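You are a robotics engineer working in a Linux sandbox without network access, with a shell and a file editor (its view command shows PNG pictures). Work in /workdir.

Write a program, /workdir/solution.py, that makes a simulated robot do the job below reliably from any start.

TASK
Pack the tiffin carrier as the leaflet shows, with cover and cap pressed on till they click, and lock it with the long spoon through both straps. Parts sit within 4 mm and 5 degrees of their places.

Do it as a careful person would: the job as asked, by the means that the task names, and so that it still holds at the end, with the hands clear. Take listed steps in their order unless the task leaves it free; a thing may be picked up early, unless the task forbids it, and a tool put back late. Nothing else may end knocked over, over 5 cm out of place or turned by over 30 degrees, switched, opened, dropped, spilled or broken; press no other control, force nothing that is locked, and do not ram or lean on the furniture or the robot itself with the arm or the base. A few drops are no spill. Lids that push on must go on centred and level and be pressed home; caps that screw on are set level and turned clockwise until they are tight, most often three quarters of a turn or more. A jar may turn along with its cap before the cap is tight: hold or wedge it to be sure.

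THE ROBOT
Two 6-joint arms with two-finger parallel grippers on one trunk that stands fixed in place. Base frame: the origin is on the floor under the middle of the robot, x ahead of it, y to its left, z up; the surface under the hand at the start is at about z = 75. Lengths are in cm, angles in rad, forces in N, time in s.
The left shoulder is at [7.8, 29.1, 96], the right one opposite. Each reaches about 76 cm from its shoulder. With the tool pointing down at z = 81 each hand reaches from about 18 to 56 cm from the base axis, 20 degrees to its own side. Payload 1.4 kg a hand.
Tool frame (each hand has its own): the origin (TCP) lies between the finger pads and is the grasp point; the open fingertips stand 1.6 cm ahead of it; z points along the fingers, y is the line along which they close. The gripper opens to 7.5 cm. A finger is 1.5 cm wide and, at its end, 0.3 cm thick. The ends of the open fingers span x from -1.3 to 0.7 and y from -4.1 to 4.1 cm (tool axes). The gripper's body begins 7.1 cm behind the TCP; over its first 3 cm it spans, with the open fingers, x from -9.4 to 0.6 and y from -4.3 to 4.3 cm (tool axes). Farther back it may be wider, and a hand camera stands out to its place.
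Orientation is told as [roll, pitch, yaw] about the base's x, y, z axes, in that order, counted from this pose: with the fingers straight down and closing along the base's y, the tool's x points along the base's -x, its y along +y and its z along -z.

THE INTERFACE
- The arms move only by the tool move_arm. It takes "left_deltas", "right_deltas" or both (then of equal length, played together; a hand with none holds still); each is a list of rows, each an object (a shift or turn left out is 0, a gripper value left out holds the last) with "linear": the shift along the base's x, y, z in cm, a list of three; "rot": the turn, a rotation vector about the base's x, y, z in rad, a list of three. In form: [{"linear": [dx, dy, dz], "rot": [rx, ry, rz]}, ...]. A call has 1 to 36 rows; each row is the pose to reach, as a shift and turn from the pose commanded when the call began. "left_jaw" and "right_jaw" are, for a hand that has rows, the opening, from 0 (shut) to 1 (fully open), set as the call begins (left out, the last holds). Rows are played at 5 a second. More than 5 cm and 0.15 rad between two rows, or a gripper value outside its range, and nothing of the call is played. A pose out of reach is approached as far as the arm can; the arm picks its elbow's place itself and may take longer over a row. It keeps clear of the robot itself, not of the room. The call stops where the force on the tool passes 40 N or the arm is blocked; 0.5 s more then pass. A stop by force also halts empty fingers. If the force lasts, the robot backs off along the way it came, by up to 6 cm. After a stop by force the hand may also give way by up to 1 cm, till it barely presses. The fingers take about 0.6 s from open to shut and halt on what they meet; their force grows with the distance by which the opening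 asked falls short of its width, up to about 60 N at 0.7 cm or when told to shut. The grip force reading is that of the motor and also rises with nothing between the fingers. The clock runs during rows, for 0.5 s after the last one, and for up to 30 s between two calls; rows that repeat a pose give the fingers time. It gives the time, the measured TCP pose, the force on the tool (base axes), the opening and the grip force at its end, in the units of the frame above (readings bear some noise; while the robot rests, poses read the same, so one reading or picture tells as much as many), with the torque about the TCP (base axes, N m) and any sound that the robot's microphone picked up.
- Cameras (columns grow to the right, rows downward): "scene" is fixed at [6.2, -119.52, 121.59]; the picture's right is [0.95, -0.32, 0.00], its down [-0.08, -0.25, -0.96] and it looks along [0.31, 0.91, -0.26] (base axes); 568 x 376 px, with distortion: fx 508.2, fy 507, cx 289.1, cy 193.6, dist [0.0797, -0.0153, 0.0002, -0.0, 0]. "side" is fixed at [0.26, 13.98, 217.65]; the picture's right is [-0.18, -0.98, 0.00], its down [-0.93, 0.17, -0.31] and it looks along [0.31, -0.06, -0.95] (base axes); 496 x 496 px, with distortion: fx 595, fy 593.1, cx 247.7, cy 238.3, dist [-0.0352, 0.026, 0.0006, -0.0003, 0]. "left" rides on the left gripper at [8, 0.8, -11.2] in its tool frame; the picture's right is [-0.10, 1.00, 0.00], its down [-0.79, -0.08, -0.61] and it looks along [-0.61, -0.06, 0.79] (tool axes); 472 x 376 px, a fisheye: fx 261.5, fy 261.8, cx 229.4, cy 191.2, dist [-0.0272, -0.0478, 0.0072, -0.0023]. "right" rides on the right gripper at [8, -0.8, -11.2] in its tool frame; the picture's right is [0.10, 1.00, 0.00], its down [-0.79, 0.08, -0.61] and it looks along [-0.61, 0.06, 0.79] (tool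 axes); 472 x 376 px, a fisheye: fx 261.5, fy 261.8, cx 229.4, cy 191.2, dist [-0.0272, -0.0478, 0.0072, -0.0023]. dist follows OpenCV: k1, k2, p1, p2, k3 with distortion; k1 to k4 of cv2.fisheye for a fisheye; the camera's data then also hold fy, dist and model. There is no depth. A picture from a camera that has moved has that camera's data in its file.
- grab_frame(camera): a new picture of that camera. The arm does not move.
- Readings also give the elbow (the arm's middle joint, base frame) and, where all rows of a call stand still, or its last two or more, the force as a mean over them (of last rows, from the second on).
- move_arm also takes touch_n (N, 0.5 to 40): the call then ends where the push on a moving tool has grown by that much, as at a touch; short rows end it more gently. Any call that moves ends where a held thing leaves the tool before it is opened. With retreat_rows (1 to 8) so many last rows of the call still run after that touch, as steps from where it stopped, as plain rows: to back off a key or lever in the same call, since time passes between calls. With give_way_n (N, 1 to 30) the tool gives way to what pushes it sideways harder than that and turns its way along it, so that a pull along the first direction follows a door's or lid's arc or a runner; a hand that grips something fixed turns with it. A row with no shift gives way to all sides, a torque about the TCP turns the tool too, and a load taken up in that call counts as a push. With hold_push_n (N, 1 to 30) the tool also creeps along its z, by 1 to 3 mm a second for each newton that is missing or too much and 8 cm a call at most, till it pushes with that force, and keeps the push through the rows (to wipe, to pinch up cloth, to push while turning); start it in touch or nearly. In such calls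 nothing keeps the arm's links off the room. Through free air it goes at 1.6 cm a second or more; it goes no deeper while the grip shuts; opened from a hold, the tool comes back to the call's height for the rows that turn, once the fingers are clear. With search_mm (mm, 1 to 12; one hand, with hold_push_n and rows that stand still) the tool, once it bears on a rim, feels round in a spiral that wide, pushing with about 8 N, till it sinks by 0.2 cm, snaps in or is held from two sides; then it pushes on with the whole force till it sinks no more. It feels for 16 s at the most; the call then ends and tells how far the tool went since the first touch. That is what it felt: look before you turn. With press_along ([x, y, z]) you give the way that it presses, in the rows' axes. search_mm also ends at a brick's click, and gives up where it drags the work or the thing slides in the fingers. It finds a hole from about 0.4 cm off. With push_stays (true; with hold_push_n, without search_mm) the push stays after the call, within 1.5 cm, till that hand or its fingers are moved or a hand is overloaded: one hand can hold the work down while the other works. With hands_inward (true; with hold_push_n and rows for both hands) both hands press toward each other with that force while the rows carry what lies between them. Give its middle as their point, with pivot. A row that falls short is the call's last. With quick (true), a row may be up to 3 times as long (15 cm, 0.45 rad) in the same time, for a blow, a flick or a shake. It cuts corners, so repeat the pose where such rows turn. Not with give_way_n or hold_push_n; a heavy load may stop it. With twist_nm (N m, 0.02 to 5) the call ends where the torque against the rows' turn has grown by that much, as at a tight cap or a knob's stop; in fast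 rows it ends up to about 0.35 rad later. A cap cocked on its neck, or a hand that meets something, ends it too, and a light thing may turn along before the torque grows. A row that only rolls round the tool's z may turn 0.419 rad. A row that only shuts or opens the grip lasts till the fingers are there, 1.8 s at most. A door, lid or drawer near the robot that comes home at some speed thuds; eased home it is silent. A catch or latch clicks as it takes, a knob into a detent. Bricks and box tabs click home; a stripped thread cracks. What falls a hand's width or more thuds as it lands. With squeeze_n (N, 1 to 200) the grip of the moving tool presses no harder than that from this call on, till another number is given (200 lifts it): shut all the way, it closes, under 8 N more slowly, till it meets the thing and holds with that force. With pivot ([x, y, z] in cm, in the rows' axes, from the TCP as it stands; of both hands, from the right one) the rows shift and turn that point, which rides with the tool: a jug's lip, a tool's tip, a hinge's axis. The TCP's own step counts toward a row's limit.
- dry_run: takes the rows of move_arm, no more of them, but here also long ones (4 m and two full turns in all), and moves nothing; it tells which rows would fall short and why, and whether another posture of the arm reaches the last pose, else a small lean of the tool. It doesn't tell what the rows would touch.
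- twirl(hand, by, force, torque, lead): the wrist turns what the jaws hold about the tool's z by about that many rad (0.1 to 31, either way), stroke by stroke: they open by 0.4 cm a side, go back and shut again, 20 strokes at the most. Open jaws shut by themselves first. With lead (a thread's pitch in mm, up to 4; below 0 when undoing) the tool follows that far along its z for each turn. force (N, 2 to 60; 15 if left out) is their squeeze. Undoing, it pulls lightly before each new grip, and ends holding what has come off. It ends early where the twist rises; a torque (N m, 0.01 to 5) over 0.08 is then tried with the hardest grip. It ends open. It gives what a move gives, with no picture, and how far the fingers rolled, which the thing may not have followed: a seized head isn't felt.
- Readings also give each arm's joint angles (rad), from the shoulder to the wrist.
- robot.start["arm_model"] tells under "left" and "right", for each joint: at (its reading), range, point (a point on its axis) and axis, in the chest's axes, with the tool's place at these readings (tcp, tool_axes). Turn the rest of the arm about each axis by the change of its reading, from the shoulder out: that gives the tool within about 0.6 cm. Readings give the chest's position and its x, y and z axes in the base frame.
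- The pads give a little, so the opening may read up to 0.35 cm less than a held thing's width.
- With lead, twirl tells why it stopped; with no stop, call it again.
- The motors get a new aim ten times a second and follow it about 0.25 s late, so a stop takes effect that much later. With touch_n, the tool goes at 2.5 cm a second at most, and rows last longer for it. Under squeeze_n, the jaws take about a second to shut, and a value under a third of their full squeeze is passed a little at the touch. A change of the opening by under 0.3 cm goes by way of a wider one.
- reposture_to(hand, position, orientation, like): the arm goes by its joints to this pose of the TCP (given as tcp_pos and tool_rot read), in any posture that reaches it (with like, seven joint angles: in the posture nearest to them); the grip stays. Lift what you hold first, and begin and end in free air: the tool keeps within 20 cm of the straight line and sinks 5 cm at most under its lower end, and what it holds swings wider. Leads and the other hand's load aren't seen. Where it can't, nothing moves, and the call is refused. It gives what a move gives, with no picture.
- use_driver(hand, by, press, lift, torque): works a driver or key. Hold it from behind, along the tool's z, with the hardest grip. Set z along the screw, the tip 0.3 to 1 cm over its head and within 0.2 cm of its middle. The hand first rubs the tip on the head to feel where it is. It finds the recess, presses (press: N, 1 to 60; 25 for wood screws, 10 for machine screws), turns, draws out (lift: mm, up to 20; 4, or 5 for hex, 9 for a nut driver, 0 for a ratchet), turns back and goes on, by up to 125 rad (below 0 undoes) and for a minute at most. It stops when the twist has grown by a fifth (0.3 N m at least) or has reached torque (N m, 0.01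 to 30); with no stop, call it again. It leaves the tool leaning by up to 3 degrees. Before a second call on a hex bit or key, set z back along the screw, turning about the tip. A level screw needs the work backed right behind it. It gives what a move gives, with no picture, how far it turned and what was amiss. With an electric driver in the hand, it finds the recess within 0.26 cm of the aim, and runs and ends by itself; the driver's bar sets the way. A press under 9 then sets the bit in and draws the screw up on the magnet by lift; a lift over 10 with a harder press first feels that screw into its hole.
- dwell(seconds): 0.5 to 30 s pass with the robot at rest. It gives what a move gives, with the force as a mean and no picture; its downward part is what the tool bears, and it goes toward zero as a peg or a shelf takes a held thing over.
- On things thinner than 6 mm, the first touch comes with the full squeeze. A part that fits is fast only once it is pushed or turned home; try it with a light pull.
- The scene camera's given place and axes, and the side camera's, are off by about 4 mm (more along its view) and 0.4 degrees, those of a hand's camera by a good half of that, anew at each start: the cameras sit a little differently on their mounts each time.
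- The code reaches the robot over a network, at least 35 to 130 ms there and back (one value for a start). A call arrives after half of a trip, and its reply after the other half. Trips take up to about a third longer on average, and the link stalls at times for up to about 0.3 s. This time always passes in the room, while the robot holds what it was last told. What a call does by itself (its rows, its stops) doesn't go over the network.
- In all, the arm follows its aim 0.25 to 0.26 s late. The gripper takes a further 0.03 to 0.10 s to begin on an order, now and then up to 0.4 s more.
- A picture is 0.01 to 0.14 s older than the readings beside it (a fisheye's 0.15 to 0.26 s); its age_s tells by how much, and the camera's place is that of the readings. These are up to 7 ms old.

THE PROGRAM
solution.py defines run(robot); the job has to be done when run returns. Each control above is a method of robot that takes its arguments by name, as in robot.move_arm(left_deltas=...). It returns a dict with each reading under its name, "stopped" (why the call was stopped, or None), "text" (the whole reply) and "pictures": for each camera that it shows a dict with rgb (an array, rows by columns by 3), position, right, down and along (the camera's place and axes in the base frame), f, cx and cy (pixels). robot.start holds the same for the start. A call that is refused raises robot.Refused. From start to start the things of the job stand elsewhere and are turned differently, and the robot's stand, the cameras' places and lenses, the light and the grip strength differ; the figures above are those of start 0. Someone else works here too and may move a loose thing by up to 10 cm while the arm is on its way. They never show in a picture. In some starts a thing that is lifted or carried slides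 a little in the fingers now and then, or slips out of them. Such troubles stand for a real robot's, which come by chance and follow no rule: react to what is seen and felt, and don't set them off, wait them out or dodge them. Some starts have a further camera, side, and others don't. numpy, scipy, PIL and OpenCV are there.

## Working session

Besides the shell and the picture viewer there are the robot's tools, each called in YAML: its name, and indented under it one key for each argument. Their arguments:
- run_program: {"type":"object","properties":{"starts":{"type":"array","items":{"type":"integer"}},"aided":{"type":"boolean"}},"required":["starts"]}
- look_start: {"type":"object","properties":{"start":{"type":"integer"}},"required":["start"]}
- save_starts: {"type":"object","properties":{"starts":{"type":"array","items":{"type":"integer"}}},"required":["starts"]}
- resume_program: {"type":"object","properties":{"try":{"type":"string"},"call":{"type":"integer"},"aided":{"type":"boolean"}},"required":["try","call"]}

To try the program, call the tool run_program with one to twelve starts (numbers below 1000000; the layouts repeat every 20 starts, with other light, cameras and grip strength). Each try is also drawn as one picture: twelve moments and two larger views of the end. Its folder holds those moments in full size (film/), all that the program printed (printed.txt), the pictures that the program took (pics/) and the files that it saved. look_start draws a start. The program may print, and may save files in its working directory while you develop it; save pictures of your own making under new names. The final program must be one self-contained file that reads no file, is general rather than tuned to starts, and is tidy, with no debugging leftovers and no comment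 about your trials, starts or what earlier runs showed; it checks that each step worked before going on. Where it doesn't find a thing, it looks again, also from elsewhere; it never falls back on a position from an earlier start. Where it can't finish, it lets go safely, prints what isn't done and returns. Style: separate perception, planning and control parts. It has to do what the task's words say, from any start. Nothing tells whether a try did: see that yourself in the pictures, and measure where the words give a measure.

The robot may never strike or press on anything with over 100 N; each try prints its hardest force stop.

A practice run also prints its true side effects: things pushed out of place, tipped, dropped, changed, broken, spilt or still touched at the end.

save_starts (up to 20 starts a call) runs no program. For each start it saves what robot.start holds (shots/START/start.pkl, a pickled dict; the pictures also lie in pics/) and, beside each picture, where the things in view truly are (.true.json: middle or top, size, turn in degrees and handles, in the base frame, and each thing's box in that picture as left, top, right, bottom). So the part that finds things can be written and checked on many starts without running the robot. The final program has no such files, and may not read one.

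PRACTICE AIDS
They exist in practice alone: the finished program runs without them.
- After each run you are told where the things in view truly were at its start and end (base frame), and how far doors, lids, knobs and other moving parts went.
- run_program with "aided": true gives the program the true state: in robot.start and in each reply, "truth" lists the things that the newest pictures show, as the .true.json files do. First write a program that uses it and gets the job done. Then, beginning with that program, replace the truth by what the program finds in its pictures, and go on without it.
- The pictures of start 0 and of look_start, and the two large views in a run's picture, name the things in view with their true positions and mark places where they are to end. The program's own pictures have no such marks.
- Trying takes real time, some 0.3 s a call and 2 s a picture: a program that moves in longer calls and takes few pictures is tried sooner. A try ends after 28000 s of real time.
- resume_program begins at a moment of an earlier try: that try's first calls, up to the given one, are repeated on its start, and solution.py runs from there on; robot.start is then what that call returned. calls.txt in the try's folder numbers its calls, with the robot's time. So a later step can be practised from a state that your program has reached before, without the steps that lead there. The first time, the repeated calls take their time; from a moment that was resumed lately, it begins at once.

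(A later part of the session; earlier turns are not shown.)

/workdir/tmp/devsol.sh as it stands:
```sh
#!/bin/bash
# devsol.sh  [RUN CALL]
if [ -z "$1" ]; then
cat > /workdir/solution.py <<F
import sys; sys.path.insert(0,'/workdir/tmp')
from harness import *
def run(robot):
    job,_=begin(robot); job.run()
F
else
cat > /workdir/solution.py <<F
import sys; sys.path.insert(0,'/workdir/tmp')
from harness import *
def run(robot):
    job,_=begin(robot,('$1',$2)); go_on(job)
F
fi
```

```bash
cd /workdir; cat src/k_arm.py src/l_rig.py src/m_watch.py
```

```text
# ======================================================================================
# Control 1: an arm that follows joint paths in spite of its friction.
# ======================================================================================

class Friction:
    """A moving joint stops short of its command by a load's share plus a drag against its way."""
    SCATTER = np.array([2.0, 2.8, 3.2, 3.0, 3.0, 2.5]) * 1e-3

    def __init__(self):
        self.terms = np.array([[0, 0, 0, 0, 0, 0], [5, 13, 11, 8.5, 7, 7.5]]).T * 1e-3
        self.spread = np.tile(np.diag([3e-3, 2.5e-3]) ** 2, (6, 1, 1))

    def lag(self, side):
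        return self.terms[:, 0] + side * self.terms[:, 1]

    def doubt(self, load, drag=0.0):
        self.spread[:, 0, 0] += np.square(load)
        self.spread[:, 1, 1] += np.square(drag)

    def learn(self, lag, side, moved):
        for j in np.flatnonzero(moved):
            row = np.array([1.0, side[j]])
            variance = row @ self.spread[j] @ row + self.SCATTER[j] ** 2
            gain = self.spread[j] @ row / variance
            self.terms[j] += gain * np.clip(lag[j] - row @ self.terms[j], -3 * np.sqrt(variance), 3 * np.sqrt(variance))
            self.spread[j] -= np.outer(gain, row @ self.spread[j])


class Arm:
    MOST_ROWS, FULL_OPENING, FULL_SQUEEZE, STILL = 36, 7.5, 200, 0.002
    STIFFNESS = np.array([80, 80, 80, 10, 10, 10.0])

    def __init__(self, robot, hand):
        self.robot, self.hand = robot, hand
        self.kinematics = Kinematics(robot.start, hand)
        self.friction = Friction()
        self.side, self.bend, self.astray, self.clicked = np.zeros(6), np.zeros(6), False, False
        self.load, self.load_centre = 0.0, np.zeros(3)
        self.read(robot.start)
        self.command = self.joints.copy()

    def read(self, reply):
        def value(name):
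            return reply[self.hand + '_' + name]
        self.reading = value('tcp_pos'), value('tool_rot'), value('joint angles')
        axes = Rotation.from_euler('xyz', value('tool_rot')).as_matrix() @ TOOL_DOWN
        self.joints = self.kinematics.solve(pose(value('tcp_pos'), axes))
        self.opening, self.force = float(value('opening')), np.array(value('force'), float)

    def posture(self):
        return Posture(self.joints, self.side, self.opening, self.load)

    def rows(self, commands):
        """Rows for joint commands; their turns run on beyond half a turn without a jump."""
        start, turned, rows = self.kinematics.tool(self.command), np.zeros(3), []
        for tool in self.kinematics.tool(np.array(commands)):
            short = turn_of(tool[:3, :3] @ start[:3, :3].T)
            turned = min(short, short - 2 * np.pi * unit(short), key=lambda way: np.linalg.norm(way - turned))
            rows.append({'linear': (tool[:3, 3] - start[:3, 3]).tolist(), 'rot': turned.tolist()})
        return rows

    def divided(self, commands):
        """The commands, with more put in where a step would be too long for one row."""
        for before, after in zip([self.command] + commands[:-1], commands):
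            step = twist_between(*self.kinematics.tool(np.array([before, after])))
            yield from np.linspace(before, after, int(max(np.linalg.norm(step[:3]) / 4.6, np.linalg.norm(step[3:]) / 0.14)) + 2)[1:]

    def send(self, commands, opening=None, **options):
        """Plays joint commands, one a row; returns why it stopped early, or None."""
        commands = list(self.divided(commands))[:self.MOST_ROWS]
        options[self.hand + '_deltas'] = self.rows(commands)
        if opening is not None:
            options[self.hand + '_jaw'] = float(np.clip(opening / self.FULL_OPENING, 0, 1))
        try:
            reply = self.robot.move_arm(**options)
        except self.robot.Refused as refusal:
            self.astray = True
            return str(refusal)
        self.read(reply)
        self.command = np.array(commands[-1])
        self.clicked |= bool(re.search(r'heard:.*(snap|click)', reply['text']))
        complaint = re.search(r'out of reach|leant on something', reply['text'])
        stopped = reply.get('stopped') or (complaint and 'the %s arm: %s' % (self.hand, complaint.group()))
        if stopped:
            self.command, self.bend, self.astray = self.joints.copy(), np.zeros(6), True
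            self.friction.doubt(0.008)
        return stopped or None

    def lead_for(self, joints, force, point):
        """How far the commands must lead the soft joints for an upward force (N) at a point of the tool."""
        tool, points, axes = self.kinematics.chain(joints)
        return 0.01 * force * np.cross(axes, apply(tool, point) - points)[:, 2] / self.STIFFNESS

    def follow(self, path, play, free=True, **options):
        """Leads each joint by its lag, play and load, so that the links follow the path. In free air the lags are learnt."""
        before, farthest = self.joints, self.joints + play * self.side
        command, commands, run = self.command - self.bend, [], np.zeros(6)
        for links in path:
            step = links - farthest
            moving = (np.abs(step) > self.STILL) | ((step * self.side > 0) & (run > 0))
            run = np.where(moving, np.where(step * self.side > 0, run, 0) + np.abs(step), run)
            self.side = np.where(moving, np.sign(step), self.side)
            farthest = np.where(moving, links, farthest)
            command = np.where(moving, links - play * self.side + self.friction.lag(self.side), command)
            self.bend = self.lead_for(links, 9.81 * self.load, self.load_centre)
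            commands.append(command + self.bend)
        stopped = self.send(commands + commands[-1:], **options)
        travel = min(1.0, float(np.linalg.norm(self.joints - before)))
        self.friction.doubt(2.5e-3 * np.sqrt(travel) + 2e-4, 1e-3 * np.sqrt(travel))
        if free and not stopped:
            self.friction.learn(command - self.joints, self.side, run > 0.007)
        return stopped

    def grip(self, opening, rows=4, **options):
        return self.send([self.command] * rows, opening, **options)

    def press(self, force, point):
        """Stays in place and presses down with a force (N) at a point of the tool."""
        bend = self.lead_for(self.joints, -force, point)
        commands = list(np.linspace(self.command, self.command + bend - self.bend, 7)[1:])
        self.bend = bend
        return self.send(commands + commands[-1:])

    def bear(self, load, centre=(0, 0, 0)):
        """From now on the hand carries this mass (kg), with its centre at this point of the tool."""
        self.friction.doubt(0.3 * self.lead_for(self.joints, 9.81 * (load - self.load), centre))
        self.load, self.load_centre = load, np.array(centre, float)

    def recall(self):
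        """After a stop the commanded pose is unknown; this sets it to where the arm is."""
        position, orientation, like = self.reading
        joints, self.astray = self.joints.copy(), False
        try:
            self.read(self.robot.reposture_to(hand=self.hand, position=position, orientation=orientation, like=like))
        except self.robot.Refused:
            return
        self.command, self.bend = joints, np.zeros(6)
        self.friction.terms[:, 0] = 0
        self.friction.doubt(0.004)


# ======================================================================================
# Control 2: moving the hands to true poses in the room, and looking.
# ======================================================================================

class Trouble(Exception):
    """A step did not go as planned and has to be taken up afresh."""


class Rig:
    SUBSETS = [list(joints) for count in (1, 2, 3, 4, 6) for joints in itertools.combinations(range(6), count)]

    def __init__(self, robot):
        self.robot = robot
        self.arms = {hand: Arm(robot, hand) for hand in HANDS}
        mounts = {hand: inverse(arm.kinematics.tool(arm.joints)) @ Picture(hand, robot.start['pictures'][hand]).given
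                  for hand, arm in self.arms.items()}
        self.world = World({hand: arm.kinematics for hand, arm in self.arms.items()}, mounts, self.postures())
        self.planner = Planner(self.world)

    def postures(self):
        return {hand: arm.posture() for hand, arm in self.arms.items()}

    def sync(self):
        self.world.assume(self.postures())

    def look(self, hand):
        picture = Picture(hand, self.robot.grab_frame(camera=hand)['pictures'][hand])
        arm = self.arms[hand]
        arm.joints = arm.kinematics.solve(picture.given @ inverse(self.world.mounts[hand]))
        self.sync()
        return View(picture, self.postures())

    def _links(self, hand, tools):
        """The joint angles, with their play but without the other errors, that bring the tool to true poses."""
        world, arm = self.world, self.arms[hand]
        joints = self.planner.joints(hand, tools)
        first, last = (world.joint_error(hand, Posture(at, np.zeros(6), 0, arm.load)) for at in (arm.joints, joints[-1]))
        return joints - first - np.linspace(0, 1, len(joints))[:, None] * (last - first)

    def _follow(self, hand, links, **options):
        stopped = self.arms[hand].follow(links, self.world.errors[hand][World.PLAY], **options)
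        self.sync()
        return stopped

    def play(self, hand, tools, speed, **options):
        """Moves through poses, the first of them the present one, at a speed in cm a row; returns why it stopped, or None."""
        links = self._links(hand, tools)
        effort = np.maximum(np.linalg.norm(np.diff(tools[:, :3, 3], axis=0), axis=1), 40 * np.linalg.norm(np.diff(links, axis=0), axis=1))
        way = np.append(0, np.cumsum(effort + 1e-9))
        parts = int(way[-1] / speed / 27) + 1
        rows = int(way[-1] / speed / parts) + 4
        pace = np.minimum(np.minimum(np.arange(rows) + 1, np.arange(rows)[::-1] + 1), 4)
        for part in range(parts):
            at = (part + np.cumsum(pace) / pace.sum()) * way[-1] / parts
            stopped = self._follow(hand, np.stack([np.interp(at, way, column) for column in links.T], -1), **options)
            if stopped:
                return stopped
        return None

    def line(self, hand, target, speed=1.5, **options):
        start = self.world.pose(hand)
        return self.play(hand, np.array([blend(start, target, s) for s in np.linspace(0, 1, 12)]), speed, **options)

    def go(self, hand, target, speed=1.5, **options):
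        stopped = self.line(hand, target, speed, **options)
        if stopped:
            raise Trouble(stopped)

    def sweep(self, hand, target):
        """Moves high above everything, where no route is needed."""
        start, end = (self.planner.joints(hand, tool) for tool in (self.world.pose(hand), target))
        self.play(hand, self.world.stand(hand) @ self.world.kinematics[hand].tool(np.linspace(start, end, 12)), 3.2)

    def steady(self, hand):
        if self.arms[hand].astray:
            self.arms[hand].recall()
            self.sync()

    def rehearse(self, *moves):
        """Asks the robot whether its arms would get through some moves (hand, poses), one after the other; bars the pose where not."""
        commands, steps, count = {hand: [arm.command] for hand, arm in self.arms.items()}, [], Arm.MOST_ROWS // len(moves)
        for mover, tools in moves:
            tools = tools[np.linspace(0, len(tools) - 1, count).astype(int)]
            steps += [(mover, tool) for tool in tools]
            for hand in HANDS:
                commands[hand] += list(self._links(hand, tools)) if hand == mover else commands[hand][-1:] * count
        try:
            text = self.robot.dry_run(**{hand + '_deltas': self.arms[hand].rows(commands[hand][1:]) for hand, _ in moves})['text']
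        except self.robot.Refused:
            return True
        rows = [int(row) for row in re.findall(r'fall short: row (\d+)', text)]
        if rows and 'other arm' not in text:
            self.planner.barred.append(steps[min(rows) - 1])
        elif rows:
            self.planner.barred.append(steps[min(min(rows), count) - 1])
        return not rows

    def plan(self, hand, target, opening=0.0, *further):
        """A route to a pose, if there is one that the robot can follow and that leaves room for some further moves."""
        self.steady(hand)
        for _ in range(4):
            tools = self.planner.route(hand, target, max(self.arms[hand].opening, opening))
            if tools is None or self.rehearse((hand, tools), *further):
                return tools
            if any(self.planner.room(mover, poses).min() < 0 for mover, poses in ((hand, target), *further)):
                break
        return None

    def drive(self, hand, tools, opening=None):
        stopped = self.play(hand, tools, 2.2 if self.arms[hand].load else 3.2, opening=opening)
        if stopped:
            if 'held thing' not in stopped:
                self.planner.barred.append((hand, self.world.pose(hand)))
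            raise Trouble(stopped)

    def travel(self, hand, target, opening=None, *further):
        tools = self.plan(hand, target, opening or 0.0, *further)
        if tools is None:
            self.planner.barred.append((hand, target))
            raise Trouble('no clear way for the %s hand' % hand)
        self.drive(hand, tools, opening)

    def grip(self, hand, opening, **options):
        stopped = self.arms[hand].grip(opening, **options)
        self.sync()
        return stopped

    def press(self, hand, force, point):
        stopped = self.arms[hand].press(force, point)
        self.sync()
        return stopped

    def offset(self, hand, target, focus):
        """The twist, at a pose that rides with the tool, that is still missing to a target."""
        return twist_between(self.world.pose(hand) @ focus, target @ focus)

    def trim(self, hand, target, focus, tolerances, onward, tries=10):
        """Sticking joints can't creep: backs off those that matter and brings them up again, from the side that suits the way onward.
        Tells whether the hand had to move."""
        arm, world = self.arms[hand], self.world
        for attempt in range(tries + 1):
            miss = self.offset(hand, target, focus) / tolerances
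            jacobian = arm.kinematics.jacobian(arm.joints)
            coming = np.linalg.solve(jacobian, np.append(world.pose(hand)[:3, :3].T @ onward, np.zeros(3)))
            slopes = adjoint(inverse(focus)) @ jacobian / np.array(tolerances)[:, None]
            best, steps = miss @ miss, None
            if best < 1 + 0.3 * attempt or attempt == tries:
                break
            for subset in self.SUBSETS:
                part = slopes[:, subset]
                step = np.linalg.solve(part.T @ part + np.eye(len(subset)) / 0.05 ** 2, part.T @ miss)
                cost = np.square(miss - part @ step).sum() + 0.3 * np.square(part * Friction.SCATTER[subset]).sum()
                if cost < best:
                    best, steps = cost, np.zeros(6)
                    steps[subset] = step
            if steps is None:
                break
            sides = np.where(np.abs(coming) > 0.004, np.sign(coming), np.where(np.abs(steps) > 0.009, np.sign(steps), arm.side + (arm.side == 0)))
            goal = arm.joints + world.errors[hand][World.PLAY] * arm.side + steps
            back = np.where(steps == 0, 0, np.where(steps * sides > 0.009, steps, 0.011 * sides))
            stopped = self._follow(hand, [goal - share * back for share in (1, 1, 0.6, 0.3, 0)])
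            if stopped:
                raise Trouble(stopped)
        return attempt > 0


# ======================================================================================
# Control 3: keeping track of the things.
# ======================================================================================

SURVEY = [(24, 46, 103, 0.2, 0.12), (36, 38, 102, 0.0, 0.5), (26, 20, 103, 0.1, 0.1), (35, 10, 102, -0.15, 0.5), (27, 6, 102, -0.6, 0.15)]
HIDDEN = -1.0
SEARCH_ORDER = BOARDS + ('lid', 'cap', 'dal', 'rice', 'bread', 'cover', 'pot', 'frame', 'spoon')


def survey_pose(hand, x, y, z, yaw, lean):
    side = 1 if hand == 'left' else -1
    return pose((x, side * y, z), tool_axes(side * yaw, lean))


class Watch:
    def __init__(self, rig):
        self.rig, self.world, self.planner, self.finder = rig, rig.world, rig.planner, Finder(rig.world)
        self.lost, self.surveys = set(), 0

    def park(self, hand):
        target = survey_pose(hand, *SURVEY[0])
        if np.linalg.norm((self.world.pose(hand) - target)[:3, 3]) > 5:
            self.rig.travel(hand, target)

    def survey(self):
        """Views of the whole work place from high above it, each time from a little elsewhere."""
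        views, shift = [], (0, 3, -3)[self.surveys % 3]
        self.surveys += 1
        self.rig.sweep('right', survey_pose('right', *SURVEY[0]))
        for hand, stops in (('left', SURVEY[::-1]), ('right', SURVEY)):
            for x, y, z, yaw, lean in stops:
                self.rig.sweep(hand, survey_pose(hand, x + shift, y, z, yaw, lean + 0.03 * shift))
                views.append(self.rig.look(hand))
        return views

    def discover(self):
        views = []
        for _ in range(3):
            views += self.survey()
            for name in SEARCH_ORDER:
                if name not in self.world.local and not self.finder.find(name, views) and name in BOARDS:
                    break
            if len(self.world.local) == len(SEARCH_ORDER):
                self.planner.rests = self.world.pose('spoon') @ pose(-0.3 * X)
                return
            self.rig.sweep('right', survey_pose('right', *SURVEY[0]))
        raise Trouble('not found: ' + ', '.join(name for name in SEARCH_ORDER if name not in self.world.local))

    def track(self, view, name):
        """Fits a thing, after the top tier if it is the frame, where it is expected or near there if that is plainly better.
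        Returns the agreement of each part."""
        tiers = [part for part in EARED if self.world.parent[part] == name and part not in self.lost]
        parts, best = tiers[-1:] + [name], None
        for size in (0, 0.25, 0.8):
            trial = self.world.copy()
            trial.shake(name, size)
            fits = [take_in(trial, view, part, GOOD) for part in parts]
            count = sum(fit.count for fit in fits if fit)
            value = sum(agreement(fit) * fit.count for fit in fits if fit) / max(count, 1)
            if best is None or (value > max(best[0], 0.68) and count > 0.7 * best[1]):
                best = value + 0.06 + 4 / max(count, 1), count, trial, fits
            if best[0] > (0.88 if tiers else 0.94) or self.world.parent[name] not in (None, *HANDS):
                break
        self.world.adopt(best[2])
        return {part: agreement(fit) if fit else HIDDEN for part, fit in zip(parts, best[3])}

    def observe(self, view, names):
        """Follows the named things closely and the others as far as they agree; returns the agreements of the named ones."""
        world, agreements = self.world, {}
        for name in names:
            if name not in agreements:
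                agreements = {**self.track(view, name), **agreements}
        for name in [name for name in world.local if name not in agreements and name not in self.lost]:
            fit = take_in(world, view, name, 0.7)
            if fit and fit.share() < 0.4 and fit.count > 60 and world.parent[name] is None and name not in BOARDS + ('frame',):
                if not self.finder.find(name, [view], world.pose(name)[:3, 3], 0.3):
                    self.lost.add(name)
        return [agreements[name] for name in names]

    def glance(self, hands, *names):
        """Looks with these hands; returns the best agreement of each named thing."""
        return dict(zip(names, np.max([self.observe(self.rig.look(hand), names) for hand in hands], 0)))

    def views_of(self, point, distance, count, taken=()):
        """Views of a point from different sides, one after the other, by the nearer free hand first."""
        free = [hand for hand in HANDS if not self.world.children(hand)]
        for hand in sorted(free, key=lambda h: np.linalg.norm(self.world.kinematics[h].base - point)):
            if other_hand(hand) in free:
                self.park(other_hand(hand))
            for tool in self.planner.viewpoints(hand, point, distance, count, taken):
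                route = self.rig.plan(hand, tool)
                if route is not None:
                    self.rig.drive(hand, route)
                    yield self.rig.look(hand)

    def locate(self, name):
        """Looks for a thing that is not where it was: around there, then wherever it seems to be, and all over. Tells whether it was found."""
        world, views = self.world, []
        place = point = world.pose(name)[:3, 3]
        for attempt in range(6):
            high, seen, evidence, found = name == 'frame' or self.finder.in_carrier(name, point), len(views), 0.0, None
            for view in self.views_of(np.append(point[:2], TABLE + 6 * high), 34 if name == 'frame' else 26, 2, views):
                views.append(view)
                self.observe(view, [])
                if len(views) > 1:
                    evidence, found = self.finder.search(name, views, point, True, max(seen, len(views) - 3))
                    if evidence > SURE:
                        world.adopt(found)
                        return True
                    if evidence > LIKELY and np.linalg.norm((found.pose(name)[:3, 3] - point)[:2]) > 5:
                        break
            if attempt == 2 and not world.held():
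                for hand in HANDS:
                    self.park(hand)
                views += self.survey()
                evidence = 0.0
            evidence, found = max((evidence, found), self.finder.search(name, views, None, True, seen), key=lambda result: result[0])
            point = found.pose(name)[:3, 3] if evidence > LIKELY else place + 10 * turn(Z * 2.1 * attempt)[0]
        if evidence > LIKELY:
            world.adopt(found)
        return evidence > LIKELY

    def catch_up(self):
        """Finds the lost things again, the frame first; the loose ones can wait while a hand is full."""
        for name in sorted(self.lost, key=lambda name: name != 'frame'):
            if name == 'frame' or not self.world.held():
                if not self.locate(name):
                    raise Trouble('the %s was not found' % name)
                self.lost.discard(name)
                if name != 'frame' and self.world.pose(name)[2, 3] > TABLE + 0.1 and self.finder.in_carrier(name, self.world.pose(name)[:3, 3]):
                    self.world.attach(name, SEATS[name][0])
```

```bash
cd /workdir; cp solution.py tmp/solution_048.py; bash tmp/devsol.sh; cat solution.py
```

```text
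import sys; sys.path.insert(0,'/workdir/tmp')
from harness import *
def run(robot):
    job,_=begin(robot); job.run()
```

run_program:
  starts: [87,88,89]
  aided: true

```text
start 87: the program ran to its end; ended at 780 s after 430 calls; force stops 0; side effects: none; picture: runs/049_start87/film.png
truly, at the start (base frame, cm): carrier frame middle [50.4, -14.5, 82.6], turned -131.0 degrees; dal tin middle [32.9, 2.5, 77.8], turned -153.0 degrees; rice tin middle [40.6, -28.7, 77.8], turned -179.0 degrees; bread tin middle [32.5, 27.9, 77.7], turned -114.0 degrees; pickle pot middle [51.0, 34.4, 76.3], turned -119.0 degrees; carrier lid middle [34.9, -51.5, 77.8], turned 104.0 degrees; locking spoon middle [49.7, -41.2, 76.9], turned -93.0 degrees; dal cover middle [33.3, -15.9, 75.7], turned 59.0 degrees; pot cap middle [45.7, 13.8, 76.3], turned 59.0 degrees; first tiffin board middle [40.8, 11.0, 75.4], turned -90.0 degrees; teaspoon middle [54.5, 13.0, 75.7], turned -84.0 degrees; tumbler middle [58.0, -0.5, 79.6], turned -90.0 degrees; second tiffin board middle [43.6, -43.0, 76.0], turned -93.0 degrees
truly, at the end (base frame, cm): carrier frame middle [45.4, -11.8, 82.6], turned -65.0 degrees; dal tin middle [45.3, -11.8, 77.4], turned 115.0 degrees; rice tin middle [45.3, -11.8, 81.4], turned -65.0 degrees; bread tin middle [45.4, -11.7, 85.4], turned 116.0 degrees; pickle pot middle [45.4, -11.6, 85.1], turned 114.0 degrees; carrier lid middle [45.4, -11.6, 89.4], turned 115.0 degrees; locking spoon middle [46.2, -13.2, 88.3], turned -65.0 degrees; dal cover middle [45.3, -11.8, 78.4], turned -36.0 degrees; pot cap middle [45.4, -11.6, 86.2], turned 37.0 degrees; second tiffin board middle [43.6, -43.0, 76.0], turned -93.0 degrees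; toothpick holder middle [32.8, -66.1, 76.4], turned -46.0 degrees; holder cap middle [30.4, -68.4, 76.4], turned -49.0 degrees
The carrier is packed and locked.

start 88: the program ran to its end; ended at 908 s after 488 calls; force stops 0; side effects: none; picture: runs/049_start88/film.png
truly, at the start (base frame, cm): carrier frame middle [55.4, -16.1, 82.6], turned -112.0 degrees; dal tin middle [39.7, 5.0, 77.8], turned -88.0 degrees; rice tin middle [37.3, -24.1, 77.5], turned -14.0 degrees; bread tin middle [40.4, 26.6, 77.8], turned 94.0 degrees; pickle pot middle [49.4, 13.5, 77.1], turned 119.0 degrees; carrier lid middle [40.6, -46.9, 77.8], turned -61.0 degrees; locking spoon middle [53.0, -41.5, 76.9], turned -90.0 degrees; dal cover middle [51.9, 4.9, 76.5], turned -88.0 degrees; pot cap middle [42.3, 16.2, 76.3], turned -123.0 degrees; second tiffin board middle [47.0, -43.5, 76.0], turned -90.0 degrees; first tiffin board middle [45.2, 13.2, 75.4], turned -88.0 degrees; tumbler middle [63.0, -0.5, 79.6], turned -90.0 degrees
truly, at the end (base frame, cm): carrier frame middle [43.7, -9.6, 82.6], turned -66.0 degrees; dal tin middle [43.5, -9.6, 77.4], turned -66.0 degrees; rice tin middle [43.6, -9.5, 81.4], turned -65.0 degrees; bread tin middle [43.6, -9.5, 85.4], turned 114.0 degrees; pickle pot middle [43.6, -9.4, 85.1], turned 95.0 degrees; carrier lid middle [43.7, -9.4, 89.4], turned -66.0 degrees; locking spoon middle [44.5, -11.1, 88.3], turned -66.0 degrees; dal cover middle [43.5, -9.6, 78.4], turned -80.0 degrees; pot cap middle [43.6, -9.4, 86.2], turned -178.0 degrees; toothpick holder middle [37.8, -66.1, 76.4], turned -46.0 degrees; second tiffin board middle [47.0, -43.5, 76.0], turned -90.0 degrees; holder cap middle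 [35.4, -68.4, 76.4], turned -49.0 degrees
Taking it up again: the rice is not where it was
The carrier is packed and locked.

start 89: the program ran to its end; ended at 1174 s after 601 calls; force stops 0; side effects: none; picture: runs/049_start89/film.png
truly, at the start (base frame, cm): carrier frame middle [52.3, -13.0, 82.6], turned 12.0 degrees; dal tin middle [45.1, 3.0, 77.8], turned -90.0 degrees; rice tin middle [48.1, -28.0, 77.8], turned 21.0 degrees; bread tin middle [47.6, 22.3, 77.8], turned -95.0 degrees; pickle pot middle [57.6, 31.2, 76.3], turned -1.0 degrees; carrier lid middle [51.8, -52.9, 77.8], turned 167.0 degrees; locking spoon middle [62.4, -39.5, 76.9], turned -90.0 degrees; dal cover middle [57.3, 2.5, 76.5], turned -90.0 degrees; pot cap middle [37.7, 13.6, 75.9], turned -116.0 degrees; second tiffin board middle [56.4, -41.5, 76.0], turned -90.0 degrees
truly, at the end (base frame, cm): carrier frame middle [47.5, -11.7, 82.6], turned -68.0 degrees; dal tin middle [47.4, -11.7, 77.4], turned -68.0 degrees; rice tin middle [47.5, -11.8, 81.4], turned -68.0 degrees; bread tin middle [47.4, -11.6, 85.4], turned -68.0 degrees; pickle pot middle [47.5, -11.6, 85.1], turned -11.0 degrees; carrier lid middle [47.6, -11.6, 89.4], turned -68.0 degrees; locking spoon middle [48.1, -13.0, 88.3], turned -68.0 degrees; dal cover middle [47.4, -11.7, 78.4], turned -83.0 degrees; pot cap middle [47.5, -11.6, 86.2], turned -95.0 degrees; toothpick holder middle [42.8, -66.1, 76.4], turned -46.0 degrees; holder cap middle [40.4, -68.4, 76.4], turned -49.0 degrees; second tiffin board middle [56.4, -41.5, 76.0], turned -90.0 degrees
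The carrier is packed and locked.
```

```bash
cd /workdir; cp tmp/solution_048.py solution.py; for s in 88; do echo "--- $s"; tail -62 runs/049_start$s/calls.log | cut -c1-190; done; for s in 87 89; do echo "--- $s"; grep -n "spoon \[\|seated spoon" runs/049_start$s/calls.log | tail -6 | cut -c1-170; done
```

```text
--- 88
       spoon [13.64  0.15  0.13  1.9  -0.68  0.07] sd [0.08 0.05 0.07 1.08 0.5  0.36] ('tip', array([13.64,  0.15,  0.07]))
435 move r 6  [52.49, -29.43, 89.27] [2.6, 1.5, 0.4] 2.92  
436 move r 6  [52.41, -29.56, 89.12] [0.2, -0.3, -0.7] 2.92  
437 move r 6  [52.43, -29.56, 89.08] [-0.3, -0.5, 0.4] 2.92  
438 look l  spoon 0.91/43/0 lid 0.84/159/1 frame 0.89/151/1 board2 0.96/83/1 dal 0.58/84/1 rice 0.76/109/0 bread 0.81/95/0
439 look r  spoon 0.94/55/0 board2 0.95/63/1
       spoon [13.76  0.02  0.03  2.04  0.14 -0.6 ] sd [0.07 0.04 0.06 0.95 0.45 0.32] ('tip', array([13.76,  0.07,  0.04]))
440 move r 6  [52.3, -29.43, 89.05] [0.0, 1.0, -0.8] 2.92  
441 look l  spoon 0.90/41/0 lid 0.84/160/0 frame 0.91/150/1 board2 0.96/81/1 dal 0.58/82/0 rice 0.74/110/0 bread 0.80/94/0
442 look r  spoon 0.94/55/0 board2 0.95/64/1
       spoon [13.62 -0.1  -0.03  1.4  -0.04 -0.03] sd [0.06 0.04 0.06 0.87 0.42 0.29] ('tip', array([13.62, -0.1 , -0.03]))
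443 move r 11  [51.82, -28.22, 88.81] [-2.0, -1.6, -0.9] 2.92  
444 look l  spoon 0.89/41/0 lid 0.83/160/0 frame 0.86/134/1 board2 0.96/78/1 dal 0.56/81/0 rice 0.71/108/0 bread 0.80/94/0
445 look r  spoon 0.91/57/0 board2 0.96/70/1
       spoon [12.36 -0.02 -0.11 -0.44  0.88 -0.37] sd [0.08 0.06 0.07 1.1  0.61 0.5 ] ('tip', array([12.36,  0.02, -0.04]))
446 move r 13  [50.4, -25.11, 89.0] [1.3, 0.5, -1.1] 2.92  
447 look l  spoon 0.92/24/0 lid 0.88/151/0 frame 0.85/135/1 board2 0.96/72/1 dal 0.60/81/0 rice 0.74/108/0 bread 0.81/95/0
448 look r  spoon 0.89/57/1 board2 0.96/78/1
       spoon [ 8.98 -0.04  0.01 -0.01  0.49 -0.18] sd [0.08 0.06 0.07 1.2  0.7  0.52] ('tip', array([ 8.98, -0.02,  0.05]))
449 move r 12  [49.07, -22.06, 89.02] [1.0, 0.6, -0.7] 2.92  
450 look l  spoon 0.90/32/0 lid 0.88/154/0 frame 0.87/118/1 board2 0.96/71/0 dal 0.58/79/0 rice 0.74/109/0 bread 0.81/95/0
451 look r  spoon 0.88/48/1 board2 0.97/75/1
       spoon [ 5.77 -0.06  0.06 -0.43  0.61  0.37] sd [0.08 0.05 0.07 1.25 0.62 0.49] ('tip', array([ 5.77, -0.09,  0.12]))
452 move r 13  [47.74, -18.96, 89.07] [1.6, 0.1, -0.1] 2.92  
453 look l  spoon 0.93/25/0 lid 0.83/134/0 frame 0.85/97/0 board2 0.96/67/0 dal 0.60/79/0 rice 0.72/109/0 bread 0.78/95/0
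454 look r  spoon 0.88/39/0 lid 0.96/50/1 frame 0.82/33/1 board2 0.96/68/1
       spoon [ 2.53 -0.05  0.06  0.04 -0.06  0.06] sd [0.07 0.03 0.07 1.25 0.7  0.51] ('tip', array([ 2.53, -0.05,  0.05]))
455 move r 6  [47.6, -18.98, 89.08] [0.4, -0.1, -0.9] 2.92  
456 move r 6  [47.71, -18.76, 89.09] [1.1, 0.7, 0.3] 2.92  
457 look l  spoon 0.92/27/0 lid 0.84/134/0 frame 0.89/97/0 board2 0.95/67/0 dal 0.58/78/0 rice 0.73/110/0 bread 0.81/94/0
458 look r  spoon 0.90/41/0 lid 0.96/52/1 frame 0.86/33/1 board2 0.97/68/0
       spoon [ 2.33 -0.02  0.04  0.71 -0.12 -0.03] sd [0.06 0.03 0.06 1.05 0.56 0.4 ] ('tip', array([ 2.33, -0.02,  0.03]))
459 move r 11  [47.24, -17.5, 88.92] [-1.3, -0.5, -0.8] 2.92  
460 look l  spoon 0.91/35/0 lid 0.90/122/0 frame 0.85/84/0 board2 0.96/65/0 dal 0.55/78/0 rice 0.69/109/0 bread 0.81/94/0
461 look r  spoon 0.93/33/0 lid 0.97/79/1 frame 0.82/36/1 board2 0.96/65/0
       spoon [ 1.03  0.07 -0.03 -0.    0.11  0.09] sd [0.06 0.03 0.06 1.23 0.63 0.51] ('tip', array([ 1.03,  0.06, -0.02]))
462 move r 6  [46.79, -17.07, 88.99] [0.5, 0.6, -1.4] 2.92  
463 look l  spoon 0.89/36/0 lid 0.90/109/0 frame 0.83/85/0 board2 0.96/65/0 dal 0.58/79/0 rice 0.74/109/0 bread 0.80/94/0
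464 look r  spoon 0.91/35/1 lid 0.97/80/0 frame 0.89/35/1 board2 0.96/66/0
       spoon [ 0.44 -0.15 -0.01 -0.61  0.37 -0.08] sd [0.07 0.03 0.06 1.31 0.63 0.49] ('tip', array([ 0.44, -0.15,  0.03]))
465 move r 7  [46.87, -16.54, 89.37] [-0.7, -0.6, -3.6] 2.92  
466 look l  spoon 0.88/37/0 lid 0.86/108/0 frame 0.86/78/0 board2 0.96/64/0 dal 0.57/78/0 rice 0.70/109/0 bread 0.78/94/0
467 look r  spoon 0.93/38/1 lid 0.96/84/2 frame 0.91/31/1 board2 0.93/64/0
       spoon [0.06 0.12 0.31 1.   0.03 0.15] sd [0.07 0.03 0.06 1.31 0.63 0.48] ('tip', array([0.06, 0.11, 0.31]))
468 move r 4 {'squeeze_n': 200, 'right_jaw': 0.5226666666666666} [46.88, -16.52, 89.38] [1.0, -0.8, -0.1] 3.91  
469 look l  spoon 0.88/46/5 lid 0.85/106/0 frame 0.87/79/0 board2 0.96/63/0 dal 0.56/77/0 rice 0.69/111/0 bread 0.81/93/0
470 look r  spoon 0.89/46/8 lid 0.95/85/3 frame 0.88/30/1 board2 0.91/68/0
471 move r 17  [46.77, -16.48, 95.15] [-1.0, -2.1, 0.0] 3.91  
472 look l  spoon 0.90/70/3 lid 0.87/139/1 frame 0.83/110/1 board2 0.97/76/0 dal 0.57/77/0 rice 0.73/110/0 bread 0.81/94/0
473 look r  spoon 0.88/45/6 lid 0.96/53/3 frame 0.75/35/0 board2 0.96/89/0
== seated spoon [-1.47 -0.17 13.87] 0.019 [ 0.8  -1.5   1.95]
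[ck 473]
475 move l 20  [30.98, 23.03, 99.98] [0.7, 0.2, 0.0] 1.29  
476 move l 20  [23.49, 45.68, 103.12] [-1.5, -0.7, -1.1] 1.29  
478 move r 27  [41.72, -9.05, 99.73] [-0.9, -0.2, -0.6] 3.91  
479 look r  lid 0.94/120/6 frame 0.79/112/2 spoon 0.54/89/9 board1 0.91/90/4 board2 0.90/22/2 dal 0.60/117/2 rice 0.69/97/1 bread 0.84/100/1
481 move r 30  [24.03, -46.67, 103.15] [-0.6, 0.5, -0.4] 3.91  
483 move l 20  [29.57, 23.86, 100.06] [1.8, 0.5, 0.6] 1.29  
484 move l 20  [39.06, -5.2, 98.18] [-1.5, 0.4, -1.0] 1.29  
485 look l  lid 0.87/131/5 frame 0.82/82/1 spoon 0.64/63/6 board2 0.96/94/6 dal 0.66/32/1 rice 0.86/75/0 bread 0.78/94/1
487 move l 20  [29.54, 23.77, 99.95] [0.1, -0.3, 1.1] 1.29  
488 move l 20  [23.31, 45.51, 103.0] [-0.3, -0.1, -0.3] 1.29  
--- 87
488:       spoon [ 2.51 -0.06  0.19  1.34 -2.11 -0.96] sd [0.05 0.03 0.05 0.96 0.47 0.33] ('tip', array([2.51, 0.03, 0.  ]))
496:       spoon [ 2.48 -0.06  0.18  1.53 -2.01  0.12] sd [0.05 0.03 0.05 0.86 0.42 0.3 ] ('tip', array([ 2.48, -0.07,  0.  ]))
500:       spoon [ 1.18  0.06  0.07  0.68 -0.36 -0.2 ] sd [0.06 0.03 0.06 1.14 0.6  0.48] ('tip', array([1.18, 0.08, 0.03]))
504:       spoon [ 0.69  0.1   0.07  0.49 -0.24  0.  ] sd [0.06 0.03 0.06 1.26 0.61 0.48] ('tip', array([0.69, 0.1 , 0.05]))
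508:       spoon [ 0.04  0.08  0.07  0.4  -0.67  0.26] sd [0.06 0.03 0.06 1.36 0.61 0.47] ('tip', array([0.04, 0.06, 0.01]))
515:== seated spoon [-1.43 -0.12 13.69] 0.008 [ 0.8  -1.4   1.95]
--- 89
675:       spoon [ 2.51  0.02 -0.04  1.62 -1.03 -0.4 ] sd [0.06 0.03 0.06 1.13 0.6  0.4 ] ('tip', array([ 2.51,  0.06, -0.13]))
680:       spoon [ 2.45  0.    0.07  1.55 -1.34 -0.5 ] sd [0.06 0.03 0.06 1.01 0.52 0.34] ('tip', array([ 2.45,  0.05, -0.05]))
685:       spoon [ 2.4  -0.03  0.08  1.47 -1.09 -0.41] sd [0.05 0.02 0.05 0.92 0.46 0.31] ('tip', array([ 2.4 ,  0.01, -0.02]))
689:       spoon [ 0.95 -0.01 -0.07  0.45 -0.18  0.47] sd [0.06 0.03 0.06 1.22 0.64 0.49] ('tip', array([ 0.95, -0.06, -0.09]))
693:       spoon [-0.08  0.02 -0.07  0.31 -0.1   0.03] sd [0.07 0.03 0.06 1.36 0.65 0.48] ('tip', array([-0.08,  0.02, -0.08]))
700:== seated spoon [-1.32 -0.01 13.66] 0.006 [ 0.6  -1.3   1.95]
```

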